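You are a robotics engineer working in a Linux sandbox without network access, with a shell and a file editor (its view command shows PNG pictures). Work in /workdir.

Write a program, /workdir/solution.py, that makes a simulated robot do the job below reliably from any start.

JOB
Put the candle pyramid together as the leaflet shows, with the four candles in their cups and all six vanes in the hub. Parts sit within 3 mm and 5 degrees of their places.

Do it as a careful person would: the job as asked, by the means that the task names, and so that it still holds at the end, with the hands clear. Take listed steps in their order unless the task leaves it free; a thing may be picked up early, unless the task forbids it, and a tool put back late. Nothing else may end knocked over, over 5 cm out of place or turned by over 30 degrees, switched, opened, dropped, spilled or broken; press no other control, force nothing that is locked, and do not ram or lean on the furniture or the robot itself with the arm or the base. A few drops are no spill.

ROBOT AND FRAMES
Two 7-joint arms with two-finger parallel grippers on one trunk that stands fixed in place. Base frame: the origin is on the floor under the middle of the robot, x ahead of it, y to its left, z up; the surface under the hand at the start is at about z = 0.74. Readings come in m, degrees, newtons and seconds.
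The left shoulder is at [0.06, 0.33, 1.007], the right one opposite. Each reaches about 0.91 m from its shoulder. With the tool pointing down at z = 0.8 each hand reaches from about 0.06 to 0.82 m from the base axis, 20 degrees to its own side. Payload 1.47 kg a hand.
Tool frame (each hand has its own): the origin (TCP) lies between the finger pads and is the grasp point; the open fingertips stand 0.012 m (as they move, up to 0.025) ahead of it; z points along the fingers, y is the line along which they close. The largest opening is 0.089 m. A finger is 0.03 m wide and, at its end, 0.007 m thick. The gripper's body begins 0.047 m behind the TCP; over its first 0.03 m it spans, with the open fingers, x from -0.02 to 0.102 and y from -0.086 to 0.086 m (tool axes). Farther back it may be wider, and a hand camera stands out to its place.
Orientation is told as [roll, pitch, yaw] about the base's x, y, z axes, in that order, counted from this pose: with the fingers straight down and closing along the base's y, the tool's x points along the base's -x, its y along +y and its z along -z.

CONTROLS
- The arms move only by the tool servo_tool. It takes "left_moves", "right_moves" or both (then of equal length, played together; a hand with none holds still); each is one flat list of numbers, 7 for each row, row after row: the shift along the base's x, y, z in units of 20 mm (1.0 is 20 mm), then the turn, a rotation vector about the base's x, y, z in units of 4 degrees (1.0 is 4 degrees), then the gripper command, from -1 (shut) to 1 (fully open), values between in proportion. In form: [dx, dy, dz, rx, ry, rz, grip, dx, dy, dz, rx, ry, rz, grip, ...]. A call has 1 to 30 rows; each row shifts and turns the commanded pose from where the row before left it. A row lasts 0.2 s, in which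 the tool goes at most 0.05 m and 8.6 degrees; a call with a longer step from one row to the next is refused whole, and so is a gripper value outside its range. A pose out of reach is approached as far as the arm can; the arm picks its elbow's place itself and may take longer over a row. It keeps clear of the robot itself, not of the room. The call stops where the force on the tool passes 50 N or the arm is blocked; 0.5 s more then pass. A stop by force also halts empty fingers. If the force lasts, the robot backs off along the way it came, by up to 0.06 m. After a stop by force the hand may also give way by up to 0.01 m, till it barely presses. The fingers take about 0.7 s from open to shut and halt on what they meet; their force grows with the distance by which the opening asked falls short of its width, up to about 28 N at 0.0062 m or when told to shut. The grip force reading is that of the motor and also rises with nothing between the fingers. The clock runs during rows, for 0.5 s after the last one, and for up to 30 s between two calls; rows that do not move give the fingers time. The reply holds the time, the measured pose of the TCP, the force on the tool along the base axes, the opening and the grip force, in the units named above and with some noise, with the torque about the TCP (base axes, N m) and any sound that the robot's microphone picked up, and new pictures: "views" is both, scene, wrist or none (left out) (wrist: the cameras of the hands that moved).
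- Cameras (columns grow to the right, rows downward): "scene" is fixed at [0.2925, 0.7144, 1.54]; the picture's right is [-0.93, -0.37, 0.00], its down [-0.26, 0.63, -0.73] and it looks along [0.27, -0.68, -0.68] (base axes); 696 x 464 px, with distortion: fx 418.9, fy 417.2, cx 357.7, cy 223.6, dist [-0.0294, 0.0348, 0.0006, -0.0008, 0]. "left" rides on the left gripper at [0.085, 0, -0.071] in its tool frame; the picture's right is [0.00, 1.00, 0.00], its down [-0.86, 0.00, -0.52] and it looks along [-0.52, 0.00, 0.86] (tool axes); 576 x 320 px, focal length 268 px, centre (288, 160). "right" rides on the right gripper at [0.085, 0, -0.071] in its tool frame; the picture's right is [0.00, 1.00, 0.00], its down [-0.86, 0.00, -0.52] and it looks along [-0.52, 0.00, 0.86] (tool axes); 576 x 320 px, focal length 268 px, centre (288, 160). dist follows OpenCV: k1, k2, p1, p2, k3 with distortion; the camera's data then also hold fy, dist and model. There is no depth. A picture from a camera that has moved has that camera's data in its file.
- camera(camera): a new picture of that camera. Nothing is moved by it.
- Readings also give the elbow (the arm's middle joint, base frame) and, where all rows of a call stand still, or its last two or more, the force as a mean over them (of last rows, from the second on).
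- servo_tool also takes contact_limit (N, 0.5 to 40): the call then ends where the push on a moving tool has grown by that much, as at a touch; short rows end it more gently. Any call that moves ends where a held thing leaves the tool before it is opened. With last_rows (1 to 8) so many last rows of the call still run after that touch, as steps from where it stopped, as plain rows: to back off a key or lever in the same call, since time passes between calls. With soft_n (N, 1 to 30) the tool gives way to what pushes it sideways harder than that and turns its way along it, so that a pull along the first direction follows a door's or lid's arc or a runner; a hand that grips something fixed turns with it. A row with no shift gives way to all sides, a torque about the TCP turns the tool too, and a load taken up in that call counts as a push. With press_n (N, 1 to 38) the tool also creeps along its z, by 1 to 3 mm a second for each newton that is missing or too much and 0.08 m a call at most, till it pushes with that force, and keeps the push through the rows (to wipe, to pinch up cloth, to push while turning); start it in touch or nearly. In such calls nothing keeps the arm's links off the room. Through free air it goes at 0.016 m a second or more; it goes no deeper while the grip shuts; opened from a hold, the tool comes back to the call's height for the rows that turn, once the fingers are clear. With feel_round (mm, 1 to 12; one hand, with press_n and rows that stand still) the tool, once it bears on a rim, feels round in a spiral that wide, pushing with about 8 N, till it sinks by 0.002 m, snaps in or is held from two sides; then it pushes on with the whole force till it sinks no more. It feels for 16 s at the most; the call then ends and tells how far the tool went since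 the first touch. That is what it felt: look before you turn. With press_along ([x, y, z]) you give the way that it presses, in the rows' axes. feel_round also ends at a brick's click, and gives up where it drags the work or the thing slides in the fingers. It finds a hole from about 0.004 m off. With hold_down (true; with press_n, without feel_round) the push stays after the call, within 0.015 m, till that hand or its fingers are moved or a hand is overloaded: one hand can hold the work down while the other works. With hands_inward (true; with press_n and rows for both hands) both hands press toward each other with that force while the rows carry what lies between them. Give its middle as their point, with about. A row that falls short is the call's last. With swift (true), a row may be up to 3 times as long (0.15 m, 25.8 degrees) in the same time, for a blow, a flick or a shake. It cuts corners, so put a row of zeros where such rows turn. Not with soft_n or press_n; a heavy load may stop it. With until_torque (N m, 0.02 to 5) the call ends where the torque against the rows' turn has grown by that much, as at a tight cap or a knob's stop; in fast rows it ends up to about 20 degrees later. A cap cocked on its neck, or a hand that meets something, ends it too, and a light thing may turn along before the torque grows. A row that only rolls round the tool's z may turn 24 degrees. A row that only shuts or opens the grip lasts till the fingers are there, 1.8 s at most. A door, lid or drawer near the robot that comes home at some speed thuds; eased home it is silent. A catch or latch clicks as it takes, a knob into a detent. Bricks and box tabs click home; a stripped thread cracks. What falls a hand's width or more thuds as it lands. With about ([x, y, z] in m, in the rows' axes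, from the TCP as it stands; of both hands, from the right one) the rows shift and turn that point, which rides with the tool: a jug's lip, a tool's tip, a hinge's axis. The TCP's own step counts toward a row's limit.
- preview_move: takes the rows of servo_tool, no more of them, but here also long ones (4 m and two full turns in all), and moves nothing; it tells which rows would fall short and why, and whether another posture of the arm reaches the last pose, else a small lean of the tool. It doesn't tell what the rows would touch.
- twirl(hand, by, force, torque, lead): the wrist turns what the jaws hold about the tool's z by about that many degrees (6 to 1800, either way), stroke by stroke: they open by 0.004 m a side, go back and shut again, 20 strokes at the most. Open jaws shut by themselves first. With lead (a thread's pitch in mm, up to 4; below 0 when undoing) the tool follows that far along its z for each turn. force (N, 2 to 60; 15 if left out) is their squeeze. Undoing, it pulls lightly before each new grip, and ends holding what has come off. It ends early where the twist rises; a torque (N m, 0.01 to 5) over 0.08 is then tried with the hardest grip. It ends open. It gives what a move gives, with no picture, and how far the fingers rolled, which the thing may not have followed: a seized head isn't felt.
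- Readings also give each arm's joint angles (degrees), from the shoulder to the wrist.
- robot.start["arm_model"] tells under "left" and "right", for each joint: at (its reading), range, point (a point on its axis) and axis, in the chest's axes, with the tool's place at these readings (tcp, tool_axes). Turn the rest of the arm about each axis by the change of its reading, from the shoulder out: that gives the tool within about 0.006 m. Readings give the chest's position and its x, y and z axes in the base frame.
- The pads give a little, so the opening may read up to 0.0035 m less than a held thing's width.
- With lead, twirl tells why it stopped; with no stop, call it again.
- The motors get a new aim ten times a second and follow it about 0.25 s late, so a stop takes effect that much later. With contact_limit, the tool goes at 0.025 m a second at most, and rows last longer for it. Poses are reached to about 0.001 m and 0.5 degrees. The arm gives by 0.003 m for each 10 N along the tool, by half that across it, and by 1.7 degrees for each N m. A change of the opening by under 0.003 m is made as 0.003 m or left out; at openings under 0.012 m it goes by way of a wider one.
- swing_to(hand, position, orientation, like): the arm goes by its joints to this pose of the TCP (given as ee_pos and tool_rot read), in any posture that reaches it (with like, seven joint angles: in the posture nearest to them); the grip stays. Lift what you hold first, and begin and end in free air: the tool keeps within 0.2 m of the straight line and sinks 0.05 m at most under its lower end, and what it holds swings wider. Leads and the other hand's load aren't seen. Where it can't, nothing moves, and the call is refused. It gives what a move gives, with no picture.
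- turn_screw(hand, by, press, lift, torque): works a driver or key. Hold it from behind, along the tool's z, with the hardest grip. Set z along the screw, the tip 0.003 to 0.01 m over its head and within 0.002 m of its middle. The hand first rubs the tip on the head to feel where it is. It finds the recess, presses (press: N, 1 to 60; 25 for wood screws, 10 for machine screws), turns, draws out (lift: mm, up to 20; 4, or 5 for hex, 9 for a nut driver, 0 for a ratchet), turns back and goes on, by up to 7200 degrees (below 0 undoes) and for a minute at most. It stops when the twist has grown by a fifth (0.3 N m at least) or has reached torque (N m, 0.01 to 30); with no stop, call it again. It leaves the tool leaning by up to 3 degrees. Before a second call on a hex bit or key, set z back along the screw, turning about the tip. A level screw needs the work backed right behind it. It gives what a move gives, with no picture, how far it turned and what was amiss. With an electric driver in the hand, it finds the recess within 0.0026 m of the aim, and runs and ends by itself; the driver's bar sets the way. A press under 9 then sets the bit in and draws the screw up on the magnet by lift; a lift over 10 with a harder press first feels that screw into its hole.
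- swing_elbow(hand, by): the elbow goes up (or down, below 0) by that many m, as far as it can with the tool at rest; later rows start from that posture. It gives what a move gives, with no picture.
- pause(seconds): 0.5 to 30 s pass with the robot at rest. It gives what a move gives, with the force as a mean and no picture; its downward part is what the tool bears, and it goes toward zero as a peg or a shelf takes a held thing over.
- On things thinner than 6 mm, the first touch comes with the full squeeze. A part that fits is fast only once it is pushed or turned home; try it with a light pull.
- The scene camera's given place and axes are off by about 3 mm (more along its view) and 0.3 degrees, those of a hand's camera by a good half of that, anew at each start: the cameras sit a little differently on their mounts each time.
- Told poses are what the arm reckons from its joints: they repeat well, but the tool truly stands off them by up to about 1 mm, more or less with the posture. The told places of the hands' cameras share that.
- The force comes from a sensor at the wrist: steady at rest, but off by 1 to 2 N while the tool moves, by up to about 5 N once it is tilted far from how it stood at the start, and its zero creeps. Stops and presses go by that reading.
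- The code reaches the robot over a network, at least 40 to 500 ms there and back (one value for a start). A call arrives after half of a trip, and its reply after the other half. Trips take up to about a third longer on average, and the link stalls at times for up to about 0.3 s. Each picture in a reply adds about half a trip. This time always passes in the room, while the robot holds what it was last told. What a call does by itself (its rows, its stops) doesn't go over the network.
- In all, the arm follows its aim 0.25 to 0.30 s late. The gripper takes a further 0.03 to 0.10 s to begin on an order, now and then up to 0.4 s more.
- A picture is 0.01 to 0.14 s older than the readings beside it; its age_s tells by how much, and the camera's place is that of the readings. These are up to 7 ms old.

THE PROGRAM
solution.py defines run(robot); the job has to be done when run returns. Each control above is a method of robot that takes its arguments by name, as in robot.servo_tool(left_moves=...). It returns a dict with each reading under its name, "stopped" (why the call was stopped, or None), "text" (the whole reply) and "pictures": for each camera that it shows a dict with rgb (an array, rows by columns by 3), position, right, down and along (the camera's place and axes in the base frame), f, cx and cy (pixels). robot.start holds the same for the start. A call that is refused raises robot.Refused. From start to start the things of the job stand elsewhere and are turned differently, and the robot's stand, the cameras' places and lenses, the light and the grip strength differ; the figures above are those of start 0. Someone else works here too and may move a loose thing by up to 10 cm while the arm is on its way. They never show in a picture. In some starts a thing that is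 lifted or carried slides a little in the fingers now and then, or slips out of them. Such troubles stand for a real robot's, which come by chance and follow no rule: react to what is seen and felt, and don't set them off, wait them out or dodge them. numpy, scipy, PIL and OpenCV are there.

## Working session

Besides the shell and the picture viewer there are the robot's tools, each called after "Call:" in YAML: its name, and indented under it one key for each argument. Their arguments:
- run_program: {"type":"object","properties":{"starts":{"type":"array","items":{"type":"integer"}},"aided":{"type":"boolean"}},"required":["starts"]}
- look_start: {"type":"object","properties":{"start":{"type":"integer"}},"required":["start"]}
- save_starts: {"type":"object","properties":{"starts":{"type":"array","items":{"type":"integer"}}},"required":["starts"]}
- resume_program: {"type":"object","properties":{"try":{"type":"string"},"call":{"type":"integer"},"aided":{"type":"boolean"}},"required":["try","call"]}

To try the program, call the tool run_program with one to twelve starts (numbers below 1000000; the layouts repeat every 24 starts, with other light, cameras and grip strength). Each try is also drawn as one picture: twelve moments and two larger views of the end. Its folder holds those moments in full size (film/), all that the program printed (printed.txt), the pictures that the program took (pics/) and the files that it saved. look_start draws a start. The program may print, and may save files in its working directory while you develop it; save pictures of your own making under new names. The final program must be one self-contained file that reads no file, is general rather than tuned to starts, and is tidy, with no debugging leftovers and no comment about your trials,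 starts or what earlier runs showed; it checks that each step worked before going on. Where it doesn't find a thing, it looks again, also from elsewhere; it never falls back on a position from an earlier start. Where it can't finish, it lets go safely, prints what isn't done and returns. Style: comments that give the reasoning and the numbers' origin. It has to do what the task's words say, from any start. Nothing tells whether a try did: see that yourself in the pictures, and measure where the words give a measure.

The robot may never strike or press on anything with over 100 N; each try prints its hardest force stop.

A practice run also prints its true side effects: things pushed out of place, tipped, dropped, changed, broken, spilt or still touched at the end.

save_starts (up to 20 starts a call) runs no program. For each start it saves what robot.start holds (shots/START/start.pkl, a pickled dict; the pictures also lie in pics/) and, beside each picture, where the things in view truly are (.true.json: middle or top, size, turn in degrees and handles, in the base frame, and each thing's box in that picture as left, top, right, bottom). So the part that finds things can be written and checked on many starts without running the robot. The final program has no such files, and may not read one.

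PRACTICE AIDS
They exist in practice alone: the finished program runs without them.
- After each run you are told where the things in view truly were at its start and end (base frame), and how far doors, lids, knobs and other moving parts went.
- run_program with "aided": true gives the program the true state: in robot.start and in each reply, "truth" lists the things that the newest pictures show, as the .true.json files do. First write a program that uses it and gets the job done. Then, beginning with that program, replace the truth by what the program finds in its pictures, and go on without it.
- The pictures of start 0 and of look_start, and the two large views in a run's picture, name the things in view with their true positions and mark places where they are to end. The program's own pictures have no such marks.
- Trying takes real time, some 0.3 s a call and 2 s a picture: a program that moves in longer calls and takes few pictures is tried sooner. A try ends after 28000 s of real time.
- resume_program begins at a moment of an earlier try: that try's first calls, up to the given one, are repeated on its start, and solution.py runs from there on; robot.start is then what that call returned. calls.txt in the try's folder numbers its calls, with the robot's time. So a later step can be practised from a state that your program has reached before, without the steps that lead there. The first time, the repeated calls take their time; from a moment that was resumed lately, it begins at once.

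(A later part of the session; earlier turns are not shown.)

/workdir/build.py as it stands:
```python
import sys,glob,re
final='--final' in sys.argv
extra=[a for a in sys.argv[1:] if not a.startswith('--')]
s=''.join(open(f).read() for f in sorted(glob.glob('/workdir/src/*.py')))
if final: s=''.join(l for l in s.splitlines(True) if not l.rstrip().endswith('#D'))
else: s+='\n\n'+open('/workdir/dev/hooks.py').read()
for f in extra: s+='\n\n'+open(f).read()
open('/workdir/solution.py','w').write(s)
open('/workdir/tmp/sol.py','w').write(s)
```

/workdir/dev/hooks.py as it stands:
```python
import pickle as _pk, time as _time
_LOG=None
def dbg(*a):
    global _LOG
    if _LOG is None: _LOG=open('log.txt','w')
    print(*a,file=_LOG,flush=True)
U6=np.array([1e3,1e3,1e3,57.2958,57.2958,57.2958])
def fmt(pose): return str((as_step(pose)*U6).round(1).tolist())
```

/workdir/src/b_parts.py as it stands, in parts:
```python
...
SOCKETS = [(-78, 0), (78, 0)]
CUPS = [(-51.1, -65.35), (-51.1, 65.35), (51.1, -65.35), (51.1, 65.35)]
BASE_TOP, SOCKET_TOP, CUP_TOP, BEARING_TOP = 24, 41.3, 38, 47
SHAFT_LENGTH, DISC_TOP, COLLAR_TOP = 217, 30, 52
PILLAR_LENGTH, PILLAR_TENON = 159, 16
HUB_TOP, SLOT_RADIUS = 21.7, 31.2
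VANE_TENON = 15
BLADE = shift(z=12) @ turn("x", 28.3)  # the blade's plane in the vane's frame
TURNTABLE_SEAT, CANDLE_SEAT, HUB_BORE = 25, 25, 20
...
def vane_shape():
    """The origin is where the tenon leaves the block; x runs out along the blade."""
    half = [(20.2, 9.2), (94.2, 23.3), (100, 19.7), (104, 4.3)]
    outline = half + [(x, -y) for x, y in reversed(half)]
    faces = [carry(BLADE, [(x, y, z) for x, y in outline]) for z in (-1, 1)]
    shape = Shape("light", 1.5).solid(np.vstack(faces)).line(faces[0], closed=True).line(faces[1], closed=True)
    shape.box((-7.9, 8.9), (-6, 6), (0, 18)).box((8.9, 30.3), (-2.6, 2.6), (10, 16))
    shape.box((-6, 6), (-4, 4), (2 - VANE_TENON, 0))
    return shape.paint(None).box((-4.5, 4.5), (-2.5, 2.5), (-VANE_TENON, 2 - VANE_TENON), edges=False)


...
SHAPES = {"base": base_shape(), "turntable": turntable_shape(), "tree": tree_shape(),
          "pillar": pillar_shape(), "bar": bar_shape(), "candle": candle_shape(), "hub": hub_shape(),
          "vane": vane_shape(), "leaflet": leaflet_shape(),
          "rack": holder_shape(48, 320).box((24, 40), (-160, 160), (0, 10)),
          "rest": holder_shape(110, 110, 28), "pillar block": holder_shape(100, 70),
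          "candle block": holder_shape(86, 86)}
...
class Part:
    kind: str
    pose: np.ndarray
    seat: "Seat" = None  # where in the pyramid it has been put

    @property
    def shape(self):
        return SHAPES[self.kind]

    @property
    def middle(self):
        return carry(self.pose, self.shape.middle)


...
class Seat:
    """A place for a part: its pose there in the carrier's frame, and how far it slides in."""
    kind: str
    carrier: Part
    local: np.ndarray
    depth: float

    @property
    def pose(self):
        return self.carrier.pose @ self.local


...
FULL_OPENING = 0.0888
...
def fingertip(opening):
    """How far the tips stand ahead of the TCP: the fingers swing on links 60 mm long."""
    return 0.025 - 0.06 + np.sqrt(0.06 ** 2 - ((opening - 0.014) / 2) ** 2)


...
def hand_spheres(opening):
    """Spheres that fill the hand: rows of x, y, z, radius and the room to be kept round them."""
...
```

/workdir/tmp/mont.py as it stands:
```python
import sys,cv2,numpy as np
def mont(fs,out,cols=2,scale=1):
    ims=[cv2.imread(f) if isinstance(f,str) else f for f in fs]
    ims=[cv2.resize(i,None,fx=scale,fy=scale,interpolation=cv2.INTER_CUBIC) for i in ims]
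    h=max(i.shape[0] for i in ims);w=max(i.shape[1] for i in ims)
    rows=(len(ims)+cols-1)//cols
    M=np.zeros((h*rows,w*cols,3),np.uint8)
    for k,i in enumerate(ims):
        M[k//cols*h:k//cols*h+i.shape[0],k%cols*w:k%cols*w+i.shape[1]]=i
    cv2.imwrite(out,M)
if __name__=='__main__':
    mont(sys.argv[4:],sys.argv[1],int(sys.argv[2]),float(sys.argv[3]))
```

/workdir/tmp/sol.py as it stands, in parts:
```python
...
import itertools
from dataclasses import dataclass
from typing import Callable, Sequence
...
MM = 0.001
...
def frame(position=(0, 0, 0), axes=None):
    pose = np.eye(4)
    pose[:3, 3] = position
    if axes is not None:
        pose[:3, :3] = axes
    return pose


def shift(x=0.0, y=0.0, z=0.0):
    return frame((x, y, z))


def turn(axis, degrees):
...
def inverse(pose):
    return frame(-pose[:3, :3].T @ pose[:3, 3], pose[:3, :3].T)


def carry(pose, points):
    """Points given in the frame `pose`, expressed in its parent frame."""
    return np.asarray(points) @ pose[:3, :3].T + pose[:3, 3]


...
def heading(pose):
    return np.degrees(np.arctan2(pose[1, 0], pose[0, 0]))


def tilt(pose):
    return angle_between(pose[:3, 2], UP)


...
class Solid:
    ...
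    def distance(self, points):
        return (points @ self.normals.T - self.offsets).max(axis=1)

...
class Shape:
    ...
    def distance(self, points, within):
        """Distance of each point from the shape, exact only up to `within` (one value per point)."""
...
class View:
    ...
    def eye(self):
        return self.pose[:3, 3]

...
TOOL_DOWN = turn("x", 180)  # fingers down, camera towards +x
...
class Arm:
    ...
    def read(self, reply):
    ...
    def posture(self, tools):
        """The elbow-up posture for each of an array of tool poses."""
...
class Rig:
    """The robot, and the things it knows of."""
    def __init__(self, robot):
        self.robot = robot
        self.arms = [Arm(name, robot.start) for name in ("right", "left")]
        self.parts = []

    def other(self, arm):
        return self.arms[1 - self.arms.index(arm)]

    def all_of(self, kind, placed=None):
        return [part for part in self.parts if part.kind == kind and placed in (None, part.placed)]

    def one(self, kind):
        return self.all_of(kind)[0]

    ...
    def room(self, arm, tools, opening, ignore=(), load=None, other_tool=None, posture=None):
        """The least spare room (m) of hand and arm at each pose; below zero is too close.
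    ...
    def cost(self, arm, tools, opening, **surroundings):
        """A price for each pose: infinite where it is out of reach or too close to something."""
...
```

View /workdir/start0/pics/000_scene.png

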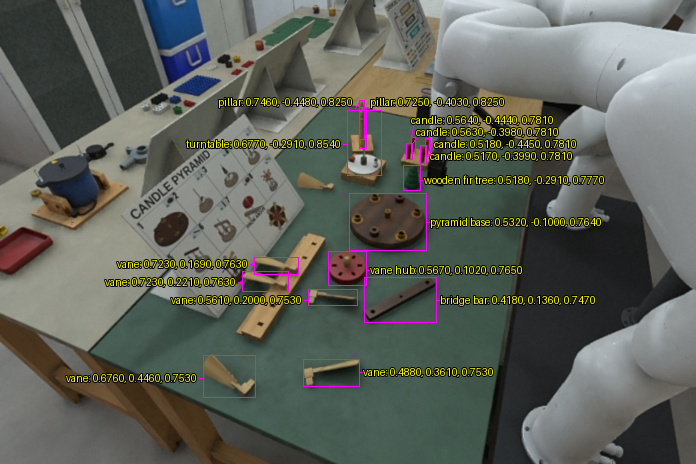

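```bash
cd /workdir && ls tmp pics runs | head -150; cat tmp/data.py; cat tmp/t_find.py; cat tmp/util.py
```

```text
pics:

runs:
002_start1
004_start0
005_start1
006_start0
007_start0
008_start19
008_start3
008_start4
009_start0
009_start1
010_start0
010_start1
010_start10
010_start11
010_start2
010_start3
010_start4
010_start5
010_start6
010_start7
010_start8
010_start9
011_start12
011_start13
011_start14
011_start15
011_start16
011_start17
011_start18
011_start19
011_start20
011_start21
011_start22
011_start23

tmp:
ba.py
col.py
data.py
find0.txt
find1.txt
find10.txt
find11.txt
find12.txt
find13.txt
find14.txt
find15.txt
find16.txt
find17.txt
find18.txt
find19.txt
find2.txt
find20.txt
find21.txt
find22.txt
find23.txt
find3.txt
find4.txt
find5.txt
find6.txt
find7.txt
find8.txt
find9.txt
fit1.pkl
fitv.pkl
kin.py
lib0.py
log.txt
m1.png
m2.png
meas.py
mont.py
mount0.pkl
mounts.pkl
o1.txt
o2.txt
parts0.pkl
parts1.pkl
parts10.pkl
parts11.pkl
parts12.pkl
parts13.pkl
parts14.pkl
parts15.pkl
parts16.pkl
parts17.pkl
parts18.pkl
parts19.pkl
parts2.pkl
parts20.pkl
parts21.pkl
parts22.pkl
parts23.pkl
parts3.pkl
parts4.pkl
parts5.pkl
parts6.pkl
parts7.pkl
parts8.pkl
parts9.pkl
shapes_p.py
sol.py
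t_find.py
t_kin.py
t_mount.py
tab.py
util.py
import sys,pickle,glob,json
sys.path.insert(0,'/workdir/tmp')
from sol import *
from util import hcat,vcat,mont
def load(s):
    L=pickle.load(open(glob.glob(f'/workdir/runs/01[01]_start{s}/log.pkl')[0],'rb'))
    V=[View(v['pic'],np.eye(4),v['tool'],v['opening']) for v in L['views']]
    for v,w in zip(V,L['views']): v.hand=w['hand']
    T={}
    for v in L['views']:
        tr=v['truth']
        for t in (tr['things'] if isinstance(tr,dict) else tr) or []: T[(t['name'],tuple(np.round(t['centre'],2)))]=t
    return V,list(T.values()),L['start']
def ortho(V,z=0.75,res=0.002):
    X,Y=np.meshgrid(np.arange(1.08,0.18,-res),np.arange(0.72,-0.72,-res),indexing='ij')
    P=np.stack([X,Y,np.full_like(X,z)],-1).reshape(-1,3);best=np.full(len(P),9.);out=np.zeros((len(P),3),np.uint8)
    for v in V:
        px=v.project(P);ok=v.covers(px)
        ok&=~((px[:,1]>195)&(np.abs(px[:,0]-288)>80))
        d=np.where(ok,np.linalg.norm(P[:,:2]-v.eye[:2],axis=1),9)
        b=d<best;best[b]=d[b];q=px[b].round().astype(int);out[b]=v.rgb[q[:,1],q[:,0],::-1]
    return out.reshape(*X.shape,3)
from data import *
import time,sol
NAME={'pyramid base':'base','turntable':'turntable','wooden fir tree':'tree','pillar':'pillar','bridge bar':'bar','candle':'candle','vane hub':'hub','vane':'vane'}
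def draw(view,parts,s=1):
    im=cv2.resize(view.rgb[...,::-1].astype(np.uint8),None,fx=s,fy=s,interpolation=cv2.INTER_CUBIC)
    for p in parts:
        px=view.project(carry(p.pose,view.edges_of(p.shape,p.pose,[])[0]))
        for u,v in (px+.5)*s-.5: im[int(round(v)),int(round(u))]=(255,255,0)
    return im
def calibrated(s):
    V,T,st=load(s);b=[t for t in T if t['name']=='pyramid base'][0]
    base=Part('base',shift(*b['centre'][:2],TABLE)@turn('z',b['yaw']))
    for h in ('right','left'):
        W=[v for v in V if v.hand==h];fit_mount(W);fit_mount(W,base)
    return V,T,st
if __name__=='__main__':
  for s in map(int,sys.argv[1:]):
    sol._LOG=open(f'find{s}.txt','w')
    V,T,_=calibrated(s);t0=time.time()
    votes=Votes(V,(0.2,-0.8),(1.05,0.8),0.004);mat=votes.mat_corners();votes.claim_beyond(*mat)
    parts=[votes.leaflet()]
    take_stock(votes,parts)
    out=[];used=set()
    for t in T:
        k=NAME.get(t['name'])
        if not k: continue
        d=min([(np.linalg.norm(p.middle-t['centre']),i) for i,p in enumerate(parts) if p.kind==k],default=(1,0))
        if d[0]>.02: out.append('MISS '+k+str(t['centre']));continue
        p=parts[d[1]];used.add(d[1]);dy=(heading(p.pose)-t['yaw']);per={'base':180,'bar':180,'hub':60,'vane':360}.get(k,1e-3);dy=(dy+per/2)%per-per/2;dt=tilt(p.pose)-t['tilt']
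        if d[0]>.0042 or abs(dy)>3 or abs(dt)>3: out.append('%s e%.0f dy%.0f dt%.0f'%(k,d[0]*1000,dy,dt))
    out+=['+%s%s t%.0f'%(p.kind,p.middle[:2].round(2),tilt(p.pose)) if p.kind in KIT else p.kind[:3]+('(%.3f %.3f h%.0f)'%(*p.pose[:2,3],heading(p.pose)) if p.kind=='leaflet' else '') for i,p in enumerate(parts) if i not in used]
    print(s,'%.0fs'%(time.time()-t0),len(parts),'; '.join(out),flush=True)
    pickle.dump(([(p.kind,p.pose) for p in parts],mat),open(f'parts{s}.pkl','wb'))
    mont([draw(V[i],parts,1) for i in (1,2,8,9)],'m1.png',2,1)
import numpy as np,cv2,pickle,sys
sys.path.insert(0,'/workdir/tmp')
from lib0 import *
from mont import mont
def proj(pic,P):
    d=np.atleast_2d(P)-pic['position'];z=d@pic['along']
    return np.stack([pic['cx']+pic['f']*(d@pic['right'])/z,pic['cy']+pic['f']*(d@pic['down'])/z],1)
def rect(pic,o,u,v,ur,vr,s=4,step=10):
    """picture resampled on the plane o+a*u+b*v (mm), with a grid"""
    a,b=np.meshgrid(np.arange(ur[0],ur[1],1/s),np.arange(vr[1],vr[0],-1/s))
    P=np.array(o)+a.reshape(-1,1)*np.array(u)/1000+b.reshape(-1,1)*np.array(v)/1000
    uv=proj(pic,P).astype(np.float32).reshape(*a.shape,2)-0.5
    im=cv2.remap(pic['rgb'][:,:,::-1].copy(),uv[...,0],uv[...,1],cv2.INTER_CUBIC)
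    g=im.copy()
    for x in range(int(np.ceil(ur[0]/step))*step,int(ur[1]),step):
        X=int((x-ur[0])*s);cv2.line(g,(X,0),(X,g.shape[0]),(255,255,0),1);cv2.putText(im,str(x),(X+1,10),0,0.33,(0,255,255),1);cv2.putText(g,str(x),(X+1,10),0,0.33,(0,255,255),1)
    for y in range(int(np.ceil(vr[0]/step))*step,int(vr[1]),step):
        Y=int((vr[1]-y)*s);cv2.line(g,(0,Y),(g.shape[1],Y),(255,255,0),1);cv2.putText(im,str(y),(0,Y-1),0,0.33,(0,255,255),1);cv2.putText(g,str(y),(0,Y-1),0,0.33,(0,255,255),1)
    return cv2.addWeighted(im,0.7,g,0.3,0)
def hcat(ims,out):
    H=max(i.shape[0] for i in ims);M=np.zeros((H,sum(i.shape[1]+4 for i in ims),3),np.uint8);x=0
    for i in ims: M[:i.shape[0],x:x+i.shape[1]]=i;x+=i.shape[1]+4
    if out: cv2.imwrite(out,M)
    return M
def vcat(ims,out):
    M=hcat([i.transpose(1,0,2) for i in ims],None).transpose(1,0,2).copy()
    if out: cv2.imwrite(out,M)
    return M
```

```bash
cd /workdir && python3 - <<'EOF'
import re
p='src/e_motion.py';s=open(p).read()
s=s.replace('''    def all_of(self, kind, placed=None):
        return [part for part in self.parts if part.kind == kind and placed in (None, part.placed)]
''','''    def all_of(self, *kinds):
        return [part for part in self.parts if part.kind in kinds]
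''')
s=s.replace('''        self.parts = []

    def other''','''        self.parts = []
        self.mat = None  # its near right and far left corners

    def other''')
open(p,'w').write(s)
EOF
cat > src/f_plan.py <<'EOF'


# ---------------------------------------------------------------------------
# Planning: which hand takes a part, how, and which seat it goes to.
# ---------------------------------------------------------------------------

# The leaflet's steps in their order: what carries the part, its poses there, how far it slides in.
BAR_SEAT = SOCKET_TOP + PILLAR_LENGTH - 2 * PILLAR_TENON
STEPS = {
    "turntable": ("base", [shift(z=TURNTABLE_SEAT * MM)], BEARING_TOP - TURNTABLE_SEAT),
    "tree": ("turntable", [shift(z=COLLAR_TOP * MM)], SHAFT_LENGTH - COLLAR_TOP),
    "pillar": ("base", [frame(np.r_[at, SOCKET_TOP - PILLAR_TENON] * MM) for at in SOCKETS], PILLAR_TENON),
    "bar": ("base", [shift(z=BAR_SEAT * MM)], TURNTABLE_SEAT + SHAFT_LENGTH - BAR_SEAT),
    "candle": ("base", [frame(np.r_[at, CANDLE_SEAT] * MM) for at in CUPS], CUP_TOP - CANDLE_SEAT),
    "hub": ("turntable", [shift(z=(SHAFT_LENGTH - HUB_BORE) * MM)], HUB_BORE),
    "vane": ("hub", [turn("z", angle) @ shift(SLOT_RADIUS * MM, 0, HUB_TOP * MM) for angle in range(0, 360, 60)],
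             VANE_TENON)}
STAND_OFF = 0.06  # the fingers come and go along this straight way
HOVER = 0.025  # a part is brought this far over its seat's mouth, and lifted as far clear of a holder
LIFT = 0.022 + HOVER  # the turntable stands deepest in its holder


def free_seats(rig, kind):
    carrier, poses, depth = STEPS[kind]
    taken = [part.seat.local for part in rig.all_of(kind) if part.seat]
    return [Seat(rig.one(carrier), pose, depth * MM) for pose in poses if not any(pose is other for other in taken)]


@functools.lru_cache(maxsize=None)
def spins(kind):
    """The turns about its z that make no difference to a part in its seat or in the fingers."""
    return np.array([turn("z", angle) for angle in range(0, 360, {"vane": 360, "bar": 180}.get(kind, 15))])


@functools.lru_cache(maxsize=None)
def symmetries(kind):
    """Pillars and the bar are also the same upside down."""
    middle = frame(SHAPES[kind].middle)
    flipped = middle @ turn("x", 180) @ inverse(middle) @ spins(kind)
    return np.concatenate([spins(kind), flipped]) if kind in ("pillar", "bar") else spins(kind)


@dataclass(eq=False)
class Grip:
    tool: np.ndarray  # the tool's pose in the part's frame
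    width: float  # of the part between the pads
    opening: float  # of the fingers as they come to it
    release: float  # and as they leave it in its seat
    price: float
    final: bool  # whether the part can go into its seat with this grip


def grip_at(tips, lean, width, spare, price=0.0, within=np.eye(4), release=None, final=True):
    """A grip that closes along y of the frame `within`, with the middle of the fingertips
    at `tips` (x and z, mm) and the fingers leaning from straight down towards +x."""
    tool = shift(tips[0] * MM, 0, tips[1] * MM) @ turn("y", -lean) @ TOOL_DOWN @ shift(z=-fingertip(width * MM))
    return Grip(within @ tool, width * MM, (width + spare) * MM, (width + (release or spare)) * MM, price, final)


def corner_offsets(lean):
    """How far a corner of the 30 mm wide fingertip lies beside and under its middle."""
    return 15 * abs(np.cos(np.radians(lean))), 15 * abs(np.sin(np.radians(lean)))


def round_grips(low, width, leans, lying_height):
    """Grips on a round part that reach down to z = low. The more the fingers lean, the farther
    past the axis they go, except for a part that lies on the mat: there they stop short of it."""
    for lean in leans:
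        beside, under = corner_offsets(lean)
        past = np.sign(lean) * (abs(lean) / 3 - 15 + beside)
        # Fingers that lean forwards hide the part's foot from their own camera.
        yield grip_at((past, low + under), lean, width, 22, (max(lean, 0) / 60) ** 2 + (lean / 90) ** 2)
    for lean in (-120, -105, -90, -75, -60, 50, 60, 75, 90, 105, 120):
        beside, under = corner_offsets(lean)
        for height in (lying_height, lying_height + 4):
            yield grip_at((np.sign(lean) * (height - 2 - beside), low + under), lean, width, 22,
                          3.0 + (height == lying_height), final=abs(lean) <= 90)


def bar_grips():
    """Beside the middle hole, where the shaft comes through; across the faces if it stands on edge."""
    for x, lean in itertools.product((-40, 40), range(-45, 61, 15)):
        yield grip_at((x, 2 + corner_offsets(lean)[1] * 0.999), lean, 23.6, 22, (lean / 40) ** 2)
        on_edge = shift(z=7 * MM) @ turn("x", 90)
        yield grip_at((x * 1.3, corner_offsets(lean)[1] - 9), lean, 14, 22, 2.0, on_edge, final=False)


def vane_grips():
    """A vane goes into the hub held by its block. One that lies on its side is taken by the blade,
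    one on its back by the tenon, and then passed to the other hand."""
    for side, lean in itertools.product((1, -1), range(-45, 46, 15)):
        facing, under = turn("z", 90 - 90 * side), corner_offsets(lean)[1]
        # The fingers must fit between the blade's root and the blocks of the next vanes.
        for outward in (0.5, 2.5):
            yield grip_at((side * outward + 0.12 * lean, 3 + under), lean, 12, 16, (lean / 35) ** 2, facing, release=4)
        yield grip_at((0, 3 + under), lean, 8, 16, 2.5, turn("x", 180) @ facing, final=False)
        for edge, x, depth in itertools.product((90, -90), (60, 78), (0, 4)):
            across = BLADE @ shift(x * MM) @ turn("x", edge) @ facing
            yield grip_at((0, under - depth), lean, 2, 13, 0.5 - depth / 10 + (lean / 45) ** 2, across, final=False)


@functools.lru_cache(maxsize=None)
def grips(kind):
    """The grips with which the open hand clears the part itself."""
    upright = (-45, -30, -15, 0, 15, 30, 45, 60)
    # The heights leave the pads on the widest stretch near each part's top.
    found = {"turntable": lambda: [*round_grips(178, 6, upright, 9), *round_grips(100, 6, (), 12)],
             "tree": lambda: round_grips(36.5, 32, (-60, -45, -35, 50, 60, 70), 14),
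             "pillar": lambda: round_grips(116, 18, upright, 9),
             "candle": lambda: round_grips(38, 14, upright, 7),
             "hub": lambda: round_grips(26, 19.6, upright, 14),
             "bar": bar_grips, "vane": vane_grips}[kind]()

    def clears(grip):
        hand = hand_spheres(round(grip.opening, 3))
        return np.all(SHAPES[kind].distance(carry(grip.tool, hand[:, :3]), np.full(len(hand), 0.06)) > hand[:, 3] + 0.002)

    return [grip for grip in found if clears(grip)]


def station_costs(rig, arm, part, poses, choices, lift, releasing=False):
    """What it costs to take or leave the part at each pose (columns) with each grip (rows),
    coming straight along the fingers and lifting straight up, the other arm at rest."""
    prices = np.zeros((len(choices), len(poses)))
    tools = poses[None] @ np.array([grip.tool for grip in choices])[:, None]
    shut = np.array([grip.width for grip in choices])
    wide = np.array([grip.release if releasing else grip.opening for grip in choices])
    stages = [(tools, wide), (tools, shut)]
    stages += [(tools @ shift(z=-STAND_OFF * share), wide) for share in (1, 0.6, 0.3)]
    stages += [(shift(z=lift * share) @ tools, shut) for share in (1, 0.6, 0.3)]
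    for stage, openings in stages:
        for opening in set(openings):
            open_ones = np.isfinite(prices) & (openings == opening)[:, None]
            if open_ones.any():
                price = rig.cost(arm, stage[open_ones], opening, ignore=[part],
                                 other_tool=(rig.other(arm).rest, FULL_OPENING))
                prices[open_ones] = np.maximum(prices[open_ones], price)
    return prices


def seat_costs(rig, arm, part, seats, choices):
    """Costs by grip, seat and spin."""
    poses = np.concatenate([seat.pose @ spins(part.kind) for seat in seats])
    prices = station_costs(rig, arm, part, poses, choices, seats[0].depth + HOVER, releasing=True)
    return prices.reshape(len(choices), len(seats), -1)


def ranked(prices):
    """The indices of the finite prices, the cheapest first."""
    order = np.argsort(prices, axis=None, kind="stable")[:np.isfinite(prices).sum()]
    return list(zip(*np.unravel_index(order, prices.shape)))


def spun(grip, spin):
    return replace(grip, tool=spin @ grip.tool)


def hands_apart(first, second):
    """The spare room between two open hands on one part, the second also on its way in."""
    a, b = hand_spheres(round(first.opening, 3)), hand_spheres(round(second.opening, 3))
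    need = (a[:, 3] + a[:, 4])[:, None] + b[:, 3] + b[:, 4]
    return min((cdist(carry(first.tool @ shift(z=-out), a[:, :3]), carry(second.tool @ shift(z=-back), b[:, :3]))
                - need).min() for out, back in ((0, 0), (0, 0.025), (0.025, 0)))


def meetings(rig, part, giver, first, second):
    """Poses of the part at which one hand can pass it to the other, with their prices, the best first.
    They are low and away from the pyramid, so that a part that slips does no harm."""
    taker, base = rig.other(giver), rig.one("base").pose[:2, 3]
    spots = np.array(list(itertools.product((0.3, 0.38, 0.46, 0.54), np.arange(-0.24, 0.25, 0.08), (0.92, 1.0, 1.1))))
    spots = spots[np.linalg.norm(spots[:, :2] - base, axis=1) > 0.17]
    turns = Rotation.random(300, random_state=0).as_matrix()
    poses = np.tile(np.eye(4), (len(spots) * len(turns), 1, 1))
    poses[:, :3, 3], poses[:, :3, :3] = np.repeat(spots, len(turns), axis=0), np.tile(turns, (len(spots), 1, 1))
    poses = poses @ frame(-part.shape.middle)
    pairs = ((giver, first), (taker, second))
    for arm, grip in pairs:  # the fingers point down or level, never back at their own shoulder
        along = (poses @ grip.tool)[:, :3, 2]
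        poses = poses[(along[:, 2] < 0.1) & (along[:, 1] * arm.side < 0.3) & (along[:, 0] > -0.4)]
    prices = 4 * (poses[:, 2, 3] - 0.9)
    for arm, grip in pairs:
        for back in (0, STAND_OFF):
            strain = arm.posture(poses @ grip.tool @ shift(z=-back)).strain
            prices += np.where(strain < 0.85, strain ** 2, np.inf)
    for (index,) in ranked(prices)[:150]:
        pose = poses[index]
        rooms = (rig.room(arm, np.array([pose @ grip.tool, pose @ grip.tool @ shift(z=-STAND_OFF)]), grip.opening,
                          ignore=[part], other_tool=(pose @ theirs.tool, theirs.opening),
                          load=(part, inverse(grip.tool))).min() if False else
                 rig.room(arm, np.array([pose @ grip.tool, pose @ grip.tool @ shift(z=-STAND_OFF)]), grip.opening,
                          ignore=[part], other_tool=(pose @ theirs.tool, theirs.opening)).min()
                 for (arm, grip), (_, theirs) in (pairs, pairs[::-1]))
        if all(room > min(0.015, hands_apart(first, second) - 0.001) for room in rooms):
            yield prices[index], pose


@dataclass
class Plan:
    price: float
    part: Part
    arm: Arm
    grip: Grip
    second: Grip = None  # the other hand's grip, if the part is passed on


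def plans(rig, parts, seats):
    """Ways to bring one of these parts to one of the seats, the best first."""
    kind = parts[0].kind
    choices, turns = grips(kind), symmetries(kind)
    own = np.array([grip.price for grip in choices])
    finals = [grip for grip in choices if grip.final]
    found, placing, taking = [], {}, {}
    for arm in rig.arms:
        placing[arm] = np.full(len(choices), np.inf)
        placing[arm][[grip.final for grip in choices]] = seat_costs(rig, arm, parts[0], seats, finals).min(axis=(1, 2))
        for part in parts:
            taking[arm, part] = own[:, None] + station_costs(rig, arm, part, part.pose @ turns, choices, LIFT)
            direct = taking[arm, part] + placing[arm][:, None]
            found += [Plan(direct[g, t], part, arm, spun(choices[g], turns[t])) for g, t in ranked(direct)[:6]]
    yield from sorted(found, key=lambda plan: plan.price)
    found = []
    for (arm, part), prices in taking.items():
        seconds = placing[rig.other(arm)] + own
        for (g, t), (h,) in itertools.product(ranked(prices)[:8], ranked(seconds)[:8]):
            for spin in turns[::3] if len(turns) > 4 else turns:
                first, second = spun(choices[g], turns[t]), spun(choices[h], spin)
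                found.append(Plan(prices[g, t] + seconds[h], part, arm, first, second))
    roomy = (plan for plan in sorted(found, key=lambda plan: plan.price) if hands_apart(plan.grip, plan.second) > 0.003)
    for plan in itertools.islice(roomy, 40):
        if next(meetings(rig, plan.part, plan.arm, plan.grip, plan.second), None):
            yield plan
EOF
sed -i 's/from dataclasses import dataclass/from dataclasses import dataclass, replace/' src/a_geometry.py
python3 - <<'EOF'
p='/workdir/src/b_parts.py';s=open(p).read()
s=s.replace('''    kind: str
    carrier: Part
''','''    carrier: Part
''')
open(p,'w').write(s)
EOF
python3 build.py
cat > tmp/t_plan.py <<'EOF'
import sys,pickle,time
sys.path.insert(0,'/workdir/tmp')
from sol import *
class Fake: pass
def make(s):
    r=Fake();r.start=pickle.load(open(f'/workdir/shots/{s}/start.pkl','rb'))
    rig=Rig(r);P,rig.mat=pickle.load(open(f'/workdir/tmp/parts{s}.pkl','rb'))
    rig.parts=[Part(k,p) for k,p in P]
    for a in rig.arms: a.tool=a.rest
    return rig
def lean(g): return round(float(np.degrees(np.arctan2(g.tool[2,0],-g.tool[2,2]))))
if __name__=='__main__':
  print({k:len(grips(k)) for k in STEPS})
  for s in map(int,sys.argv[1:]):
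    rig=make(s);out=[];t0=time.time()
    for kind in STEPS:
        while (seats:=free_seats(rig,kind)):
            loose=[p for p in rig.all_of(kind) if not p.seat]
            plan=next(plans(rig,loose,seats),None)
            if not plan:
                p=loose[0];tk=[station_costs(rig,a,p,p.pose@symmetries(kind),grips(kind),LIFT).min() for a in rig.arms]
                pl=[seat_costs(rig,a,p,seats,[g for g in grips(kind) if g.final]).min() for a in rig.arms]
                out.append('**NO %s at %s take %s place %s**'%(kind,p.middle[:2].round(2),np.round(tk,1),np.round(pl,1)));p.seat=seats[0];p.pose=seats[0].pose;continue
            arm=rig.other(plan.arm) if plan.second else plan.arm;g=plan.second or plan.grip
            g0=min(grips(kind),key=lambda x:min(np.abs(S@x.tool-g.tool).max() for S in symmetries(kind)))
            c=seat_costs(rig,arm,plan.part,seats,[g0]);_,i,j=ranked(c)[0]
            plan.part.seat=seats[i];plan.part.pose=seats[i].pose@spins(kind)[j]
            out.append('%s%s%s%d:%.1f'%(kind[:2],plan.arm.name[0].upper(),'>' if plan.second else '',lean(g0),plan.price))
    print(s,'%.0fs'%(time.time()-t0),' '.join(out),flush=True)
EOF
cd tmp && python3 t_plan.py 0 1 2
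```

```text
{'turntable': 52, 'tree': 28, 'pillar': 30, 'bar': 29, 'candle': 30, 'hub': 22, 'vane': 154}
0 18s tuR15:0.1 trR-45:2.0 piR15:0.1 piR-30:0.1 baL-15:1.7 caR-30:0.4 caR-15:0.2 caR-15:0.2 caR-15:0.3 huR-15:0.2 vaL15:2.3 vaL15:2.5 **NO vane at [0.56 0.2 ] take [inf inf] place [1. 1.]** **NO vane at [ 0.79 -0.18] take [inf inf] place [1. 1.]** **NO vane at [0.49 0.36] take [inf inf] place [1. 1.]** **NO vane at [0.67 0.45] take [inf inf] place [1.2 1.9]**
1 17s tuR-45:0.5 trL-45:1.8 piR-30:0.2 piR-30:0.1 baR15:1.5 caR-15:0.4 caR-15:0.2 caR-15:0.4 caR-15:0.4 huR15:0.3 vaL15:2.6 vaL15:3.0 vaL0:3.4 vaR45:6.1 **NO vane at [0.52 0.23] take [inf inf] place [1.  1.2]** **NO vane at [0.41 0.06] take [inf inf] place [1.  1.9]**
2 17s tuR-45:0.4 trR-45:2.4 piR-15:0.1 piR-15:0.1 baR-15:1.6 caR-15:0.4 caR-15:0.3 caR-15:1.0 caL-30:0.8 huR-15:0.2 vaL15:2.4 vaL15:3.1 vaL15:3.1 vaL0:3.3 **NO vane at [0.39 0.32] take [inf inf] place [1. 1.]** **NO vane at [0.84 0.48] take [inf inf] place [1.2 1. ]**
```

```bash
cd /workdir && python3 - <<'EOF'
p='/workdir/src/b_parts.py';s=open(p).read()
s=s.replace('''BLADE = shift(z=12) @ turn("x", 28.3)''','''BLADE = shift(z=12 * MM) @ turn("x", 28.3)''')
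s=s.replace('''    faces = [carry(BLADE, [(x, y, z) for x, y in outline]) for z in (-1, 1)]''','''    faces = [carry(BLADE, np.array([(x, y, z) for x, y in outline]) * MM) / MM for z in (-1, 1)]''')
open(p,'w').write(s)
EOF
grep -n BLADE src/*.py; python3 build.py; cd tmp; (python3 t_plan.py $(seq 0 11) > o1.txt & python3 t_plan.py $(seq 12 23) > o2.txt; wait); cat o1.txt o2.txt
```

```text
src/b_parts.py:15:BLADE = shift(z=12 * MM) @ turn("x", 28.3)  # the blade's plane in the vane's frame
src/b_parts.py:84:    faces = [carry(BLADE, np.array([(x, y, z) for x, y in outline]) * MM) / MM for z in (-1, 1)]
src/f_plan.py:98:            across = BLADE @ shift(x * MM) @ turn("x", edge) @ facing
{'turntable': 52, 'tree': 28, 'pillar': 30, 'bar': 29, 'candle': 30, 'hub': 22, 'vane': 154}
0 25s tuR15:0.1 trR-45:2.0 piR15:0.1 piR-30:0.1 baL-15:1.7 caR-30:0.4 caR-15:0.2 caR-15:0.2 caR-15:0.3 huR-15:0.2 vaL15:2.3 vaL15:2.5 vaL>15:2.0 vaL>0:2.1 vaL>0:2.1 vaR>15:4.1
1 24s tuR-45:0.5 trL-45:1.8 piR-30:0.2 piR-30:0.1 baR15:1.5 caR-15:0.4 caR-15:0.2 caR-15:0.4 caR-15:0.4 huR15:0.3 vaL15:2.6 vaL15:3.0 vaL0:3.4 vaR45:6.1 vaR>15:2.0 vaL>0:2.4
2 24s tuR-45:0.4 trR-45:2.4 piR-15:0.1 piR-15:0.1 baR-15:1.6 caR-15:0.4 caR-15:0.3 caR-15:1.0 caL-30:0.8 huR-15:0.2 vaL15:2.4 vaL15:3.1 vaL15:3.1 vaL0:3.3 vaL>0:2.3 **NO vane at [0.84 0.48] take [inf inf] place [1.2 1. ]**
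3 26s tuR-45:0.6 trR-45:1.7 piR-15:0.1 piR-15:0.0 baR15:1.7 caR-15:0.4 caR-15:0.2 caR-15:0.2 caR-30:0.2 huL-15:0.2 vaL15:2.2 vaL15:2.4 vaL15:2.5 vaL0:2.7 vaL>0:2.2 **NO vane at [0.67 0.41] take [inf inf] place [1.2 1. ]**
4 28s tuR60:2.0 trR-45:1.6 piR-15:0.1 piR-15:0.0 baL-15:1.8 caR-15:0.4 caR-15:0.2 caR-15:0.2 caR-30:0.2 huL-15:0.2 vaL15:2.1 vaL15:2.3 vaL15:2.4 vaL0:2.6 vaL>0:2.3 vaL>0:2.5
5 22s tuR-45:0.3 trR-45:2.1 piR-45:0.6 piR-45:0.4 baL-15:2.3 caR-15:0.5 caR-30:0.2 caL-45:2.9 caR60:5.2 huL-30:0.3 vaL15:2.7 vaL15:3.2 vaL>15:2.4 vaL>30:2.9 vaL>30:3.2 **NO vane at [0.76 0.38] take [inf 0.8] place [inf  1.]**
6 21s tuR-45:0.3 trL-45:1.9 piR-30:0.2 piR-45:0.3 baL-15:2.3 caR-15:0.4 caR-15:0.3 caL-45:2.2 caR60:6.5 huL-30:0.5 vaL15:3.2 vaL15:3.7 vaR45:6.4 vaL>15:2.4 **NO vane at [0.77 0.22] take [inf 0.8] place [1. 1.]** **NO vane at [0.76 0.53] take [inf inf] place [1.  1.2]**
7 25s tuR-30:0.1 trL-45:1.8 piR-15:0.1 piR-15:0.1 baL-15:1.8 caR-30:0.5 caR-15:0.2 caR-15:0.4 caR-15:0.6 huL15:0.3 vaL15:2.6 vaL15:3.3 vaL15:3.3 vaL>-15:2.2 vaL>0:3.2 **NO vane at [0.72 0.22] take [inf  1.] place [1.2 1. ]**
8 22s tuR-45:1.6 trR-45:1.8 piR-15:0.1 piR-30:0.1 baR-15:2.5 caR-15:0.5 caR-15:0.3 caL-45:3.1 caR60:5.2 huR-30:0.5 vaL30:4.4 vaL-30:5.5 vaL>15:2.1 vaL>15:3.0 **NO vane at [0.77 0.22] take [inf 0.9] place [1.2 1. ]** **NO vane at [0.77 0.27] take [inf 0.9] place [1.6 1. ]**
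9 23s tuR-30:0.2 trR-45:1.6 piR-45:1.0 piR-45:0.9 baL-15:3.2 caL-15:0.4 caR-30:0.2 caR-45:1.9 caL60:5.0 huR-30:0.4 vaL15:3.0 vaL>15:2.0 vaL>-15:2.4 **NO vane at [0.77 0.22] take [inf 0.8] place [1.2 1. ]** **NO vane at [0.77 0.42] take [inf 0.8] place [1.2 1. ]** **NO vane at [ 0.87 -0.09] take [inf inf] place [1.9 1. ]**
10 22s tuR-45:1.3 trR-45:2.0 piR-15:0.2 piR15:0.1 baR-15:1.5 caR-30:0.4 caR-15:0.3 caR-30:2.1 caL-45:3.5 huR-15:0.2 vaR45:5.3 vaL>15:2.4 vaL>-15:4.3 **NO vane at [0.76 0.27] take [inf 0.8] place [1.  1.2]** **NO vane at [0.76 0.33] take [inf 0.7] place [1.  1.2]** **NO vane at [0.78 0.44] take [inf inf] place [1.  1.2]**
11 24s tuR15:0.1 trL-45:1.8 piR-30:0.2 piR-30:0.2 baR15:1.7 caR-15:0.5 caR-15:0.2 caR-15:0.3 caR-15:1.5 huL-15:0.2 vaL15:2.3 vaL15:2.5 vaL15:2.5 vaL15:2.7 vaL>0:2.1 vaL>15:3.1
{'turntable': 52, 'tree': 28, 'pillar': 30, 'bar': 29, 'candle': 30, 'hub': 22, 'vane': 154}
12 27s tuR-15:0.0 trR-45:1.6 piR-15:0.1 piR-15:0.1 baL-15:1.7 caR-15:0.4 caR-15:0.2 caR-15:0.3 caL-30:0.5 huL-15:0.2 vaL15:2.2 vaL15:2.5 vaL>15:2.6 vaL>0:2.9 **NO vane at [0.85 0.53] take [inf inf] place [1. 1.]** **NO vane at [ 0.74 -0.09] take [inf inf] place [1.  1.2]**
13 21s tuR-30:0.1 trR-45:2.1 piR-15:0.2 piR-45:0.3 baL-15:1.9 caR-30:0.4 caR-15:0.2 caR-45:2.3 **NO candle at [ 0.64 -0.34] take [ 0. inf] place [inf 0.6]** huL-30:0.3 vaL15:1.4 vaL15:2.6 vaL15:3.1 **NO vane at [0.77 0.21] take [inf 0.8] place [1.2 1. ]** **NO vane at [0.83 0.52] take [inf inf] place [1.2 1.5]** **NO vane at [ 0.89 -0.09] take [inf inf] place [1.2 2.1]**
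14 24s tuR15:0.1 trL-45:1.8 piR-15:0.1 piR-15:0.1 baL15:1.9 caR-30:0.5 caR-15:0.3 caL-45:1.7 caR-30:2.7 huR15:0.3 vaL15:3.0 vaR45:5.7 vaL>15:2.0 vaL>15:2.1 vaL>-15:2.2 **NO vane at [0.72 0.37] take [inf  1.] place [1.2 1.7]**
15 26s tuR-45:1.5 trR-45:1.7 piR-15:0.1 piR-15:0.0 baL15:1.8 caR-15:0.4 caR-15:0.2 caR-15:0.5 caL-45:1.2 huL-15:0.2 vaL15:2.2 vaL15:2.3 vaL15:2.3 vaL>-15:2.1 vaL>0:3.6 vaL>15:5.0
16 24s tuR60:3.3 trR-45:1.9 piR-15:0.1 piR15:0.1 baR0:1.8 caR-15:0.4 caR-15:0.2 caR-15:0.3 caR-15:0.6 huR15:0.3 vaL15:2.8 vaL15:3.0 vaR-30:3.1 vaL>0:2.0 **NO vane at [0.72 0.07] take [inf  2.] place [1.2 2.7]** **NO vane at [0.82 0.41] take [inf inf] place [1.2 inf]**
17 21s tuR-30:0.1 trL-45:1.8 piR-45:0.4 piR-45:0.3 baL-15:2.6 caR-30:0.4 caR-15:0.2 caL60:4.7 caR60:4.5 huL-30:0.3 vaL15:3.1 vaL15:3.8 vaL>15:2.6 **NO vane at [0.77 0.22] take [inf 0.9] place [1. 1.]** **NO vane at [0.75 0.53] take [inf inf] place [1.  1.2]** **NO vane at [0.58 0.32] take [inf inf] place [1.2 2.5]**
18 24s tuR-30:0.1 trL-45:1.9 piR-30:0.2 piR-30:0.1 baL-15:1.6 caR-15:0.5 caR-15:0.2 caR-30:0.3 caR-45:1.7 huL-15:0.2 vaL15:2.4 vaL15:2.5 vaL>15:1.9 vaL>0:2.3 vaL>-15:3.9 **NO vane at [0.66 0.45] take [inf inf] place [1.2 1. ]**
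19 28s tuR90:5.6 trL-45:1.9 piR-15:0.1 piR-15:0.0 baR15:1.6 caR-30:0.4 caR-15:0.2 caR-15:0.2 caR-15:0.2 huL-15:0.2 vaL15:2.3 vaL15:2.4 vaL>15:1.9 vaL>0:2.5 vaL>0:2.5 **NO vane at [ 0.7  -0.01] take [inf inf] place [1.2 1. ]**
20 25s tuR15:0.1 trR-45:1.7 piR-30:0.3 piR-30:0.1 baR-15:1.6 caR-30:0.4 caR-15:0.2 caR-30:1.2 caL-45:2.2 huL-30:0.3 vaL15:2.2 vaL15:2.6 vaL15:2.9 vaL>-15:2.4 vaL>0:2.5 vaL>15:2.8
21 23s tuR-15:0.0 trL-45:2.1 piR-45:0.5 piR-45:0.3 baR-15:2.0 caR-15:0.4 caR-15:0.3 caR-15:1.1 caR-15:1.9 huR-30:0.6 vaR15:2.8 vaR30:3.2 vaR-30:4.5 vaL>15:2.0 vaL>0:2.1 **NO vane at [0.72 0.22] take [inf 0.9] place [1.  1.2]**
22 23s tuR-45:0.5 trL-45:1.8 piR-30:0.3 piR-30:0.2 baR15:2.1 caR-30:0.5 caR-15:0.2 caR-15:0.2 caR-15:0.6 huR-15:0.2 vaL15:3.0 vaR30:3.4 vaL-15:3.9 vaL45:6.4 vaL>0:2.3 **NO vane at [0.69 0.43] take [inf inf] place [1.2 1.7]**
23 26s tuR-45:0.3 trR-45:1.7 piR-15:0.1 piR15:0.1 baR0:1.8 caR-15:0.5 caR-15:0.2 caR-30:0.2 caR-30:0.3 huL-15:0.2 vaL15:2.1 vaL15:2.2 vaL15:2.3 vaL15:2.3 vaL>0:2.1 vaL>0:2.1
```

```bash
cd /workdir && python3 - <<'EOF'
p='/workdir/src/f_plan.py';s=open(p).read()
s=s.replace('''    for side, lean in itertools.product((1, -1), range(-45, 46, 15)):
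        facing, under = turn("z", 90 - 90 * side), corner_offsets(lean)[1]
        # The fingers must fit between the blade's root and the blocks of the next vanes.
        for outward in (0.5, 2.5):
            yield grip_at((side * outward + 0.12 * lean, 3 + under), lean, 12, 16, (lean / 35) ** 2, facing, release=4)
''','''    for side, lean in itertools.product((1, -1), range(-60, 61, 15)):
        facing, under = turn("z", 90 - 90 * side), corner_offsets(lean)[1]
        # The fingers must fit between the blade's root and the blocks of the next vanes.
        for outward in (0.5, 2.5):
            yield grip_at((side * outward + 0.12 * lean, 3 + under), lean, 12, 16, (lean / 35) ** 2, facing, release=4)
        for face, depth in itertools.product((90, -90), (3, 4.5)):
            yield grip_at((0.2 * lean, under - depth), lean, 33, 16, 1.5 + (lean / 45) ** 2,
                          shift(z=1.5 * MM) @ turn("x", face) @ facing, final=False)
''')
open(p,'w').write(s)
EOF
python3 build.py; cd tmp; cat > t_v.py <<'EOF'
from t_plan import *
G=grips('vane');print(len(G))
W=np.array([round(g.width*1000) for g in G]);own=np.array([g.price for g in G])
for s in range(24):
    rig=make(s);rig.parts=[p for p in rig.parts if p.kind not in STEPS or p.kind=='vane']
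    for p in rig.all_of('vane'):
        tk=np.array([station_costs(rig,a,p,p.pose[None],G,LIFT)[:,0]+own for a in rig.arms])
        best={w:tk[:,W==w].min() for w in (12,2,33,8)}
        if tilt(p.pose)>10 and best[2]>4 or min(best.values())>3:
            a=min(rig.arms,key=lambda a:np.linalg.norm(a.shoulder-p.middle));d=(p.middle-a.shoulder)[:2]
            az=np.degrees(np.arctan2(d[1],d[0]));R=p.pose[:3,:3];roll=np.degrees(np.arctan2(R[2,1],R[2,2]))
            near=min((q.shape.distance(carry(inverse(q.pose)@p.pose,p.shape.corners),np.full(len(p.shape.corners),1.)).min(),q.kind) for q in rig.parts if q is not p)
            print(s,p.middle[:2].round(2),a.name[0],'d%.2f rel%4.0f roll%4.0f'%(np.linalg.norm(d),(heading(p.pose)-az+180)%360-180,roll),'near %s %.0f'%(near[1],near[0]*1000),{w:round(float(v),1) for w,v in best.items() if np.isfinite(v)})
EOF
python3 t_v.py
```

```text
265
2 [0.84 0.48] l d0.79 rel  -9 roll -79 near leaflet 71 {33: 3.4}
3 [0.67 0.41] l d0.61 rel  15 roll -78 near rack 6 {}
6 [0.76 0.53] l d0.73 rel  83 roll -77 near rack 20 {}
10 [0.78 0.44] l d0.73 rel  47 roll -81 near rack 30 {33: 4.1}
12 [0.85 0.53] l d0.81 rel  -2 roll -77 near leaflet 48 {}
13 [0.83 0.52] l d0.79 rel  39 roll -79 near leaflet 27 {33: 4.1}
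13 [ 0.89 -0.09] r d0.86 rel -68 roll -78 near leaflet 58 {}
15 [ 0.71 -0.02] r d0.72 rel  88 roll -79 near base 52 {2: 3.6}
16 [0.82 0.41] l d0.76 rel   6 roll -80 near vane 48 {}
17 [0.75 0.53] l d0.72 rel  78 roll -78 near rack 19 {}
17 [0.58 0.32] l d0.52 rel  89 roll -78 near vane 100 {}
18 [0.66 0.45] l d0.61 rel-103 roll -29 near rack 3 {}
22 [0.69 0.43] l d0.64 rel  75 roll -80 near rack 26 {33: 3.7}
```

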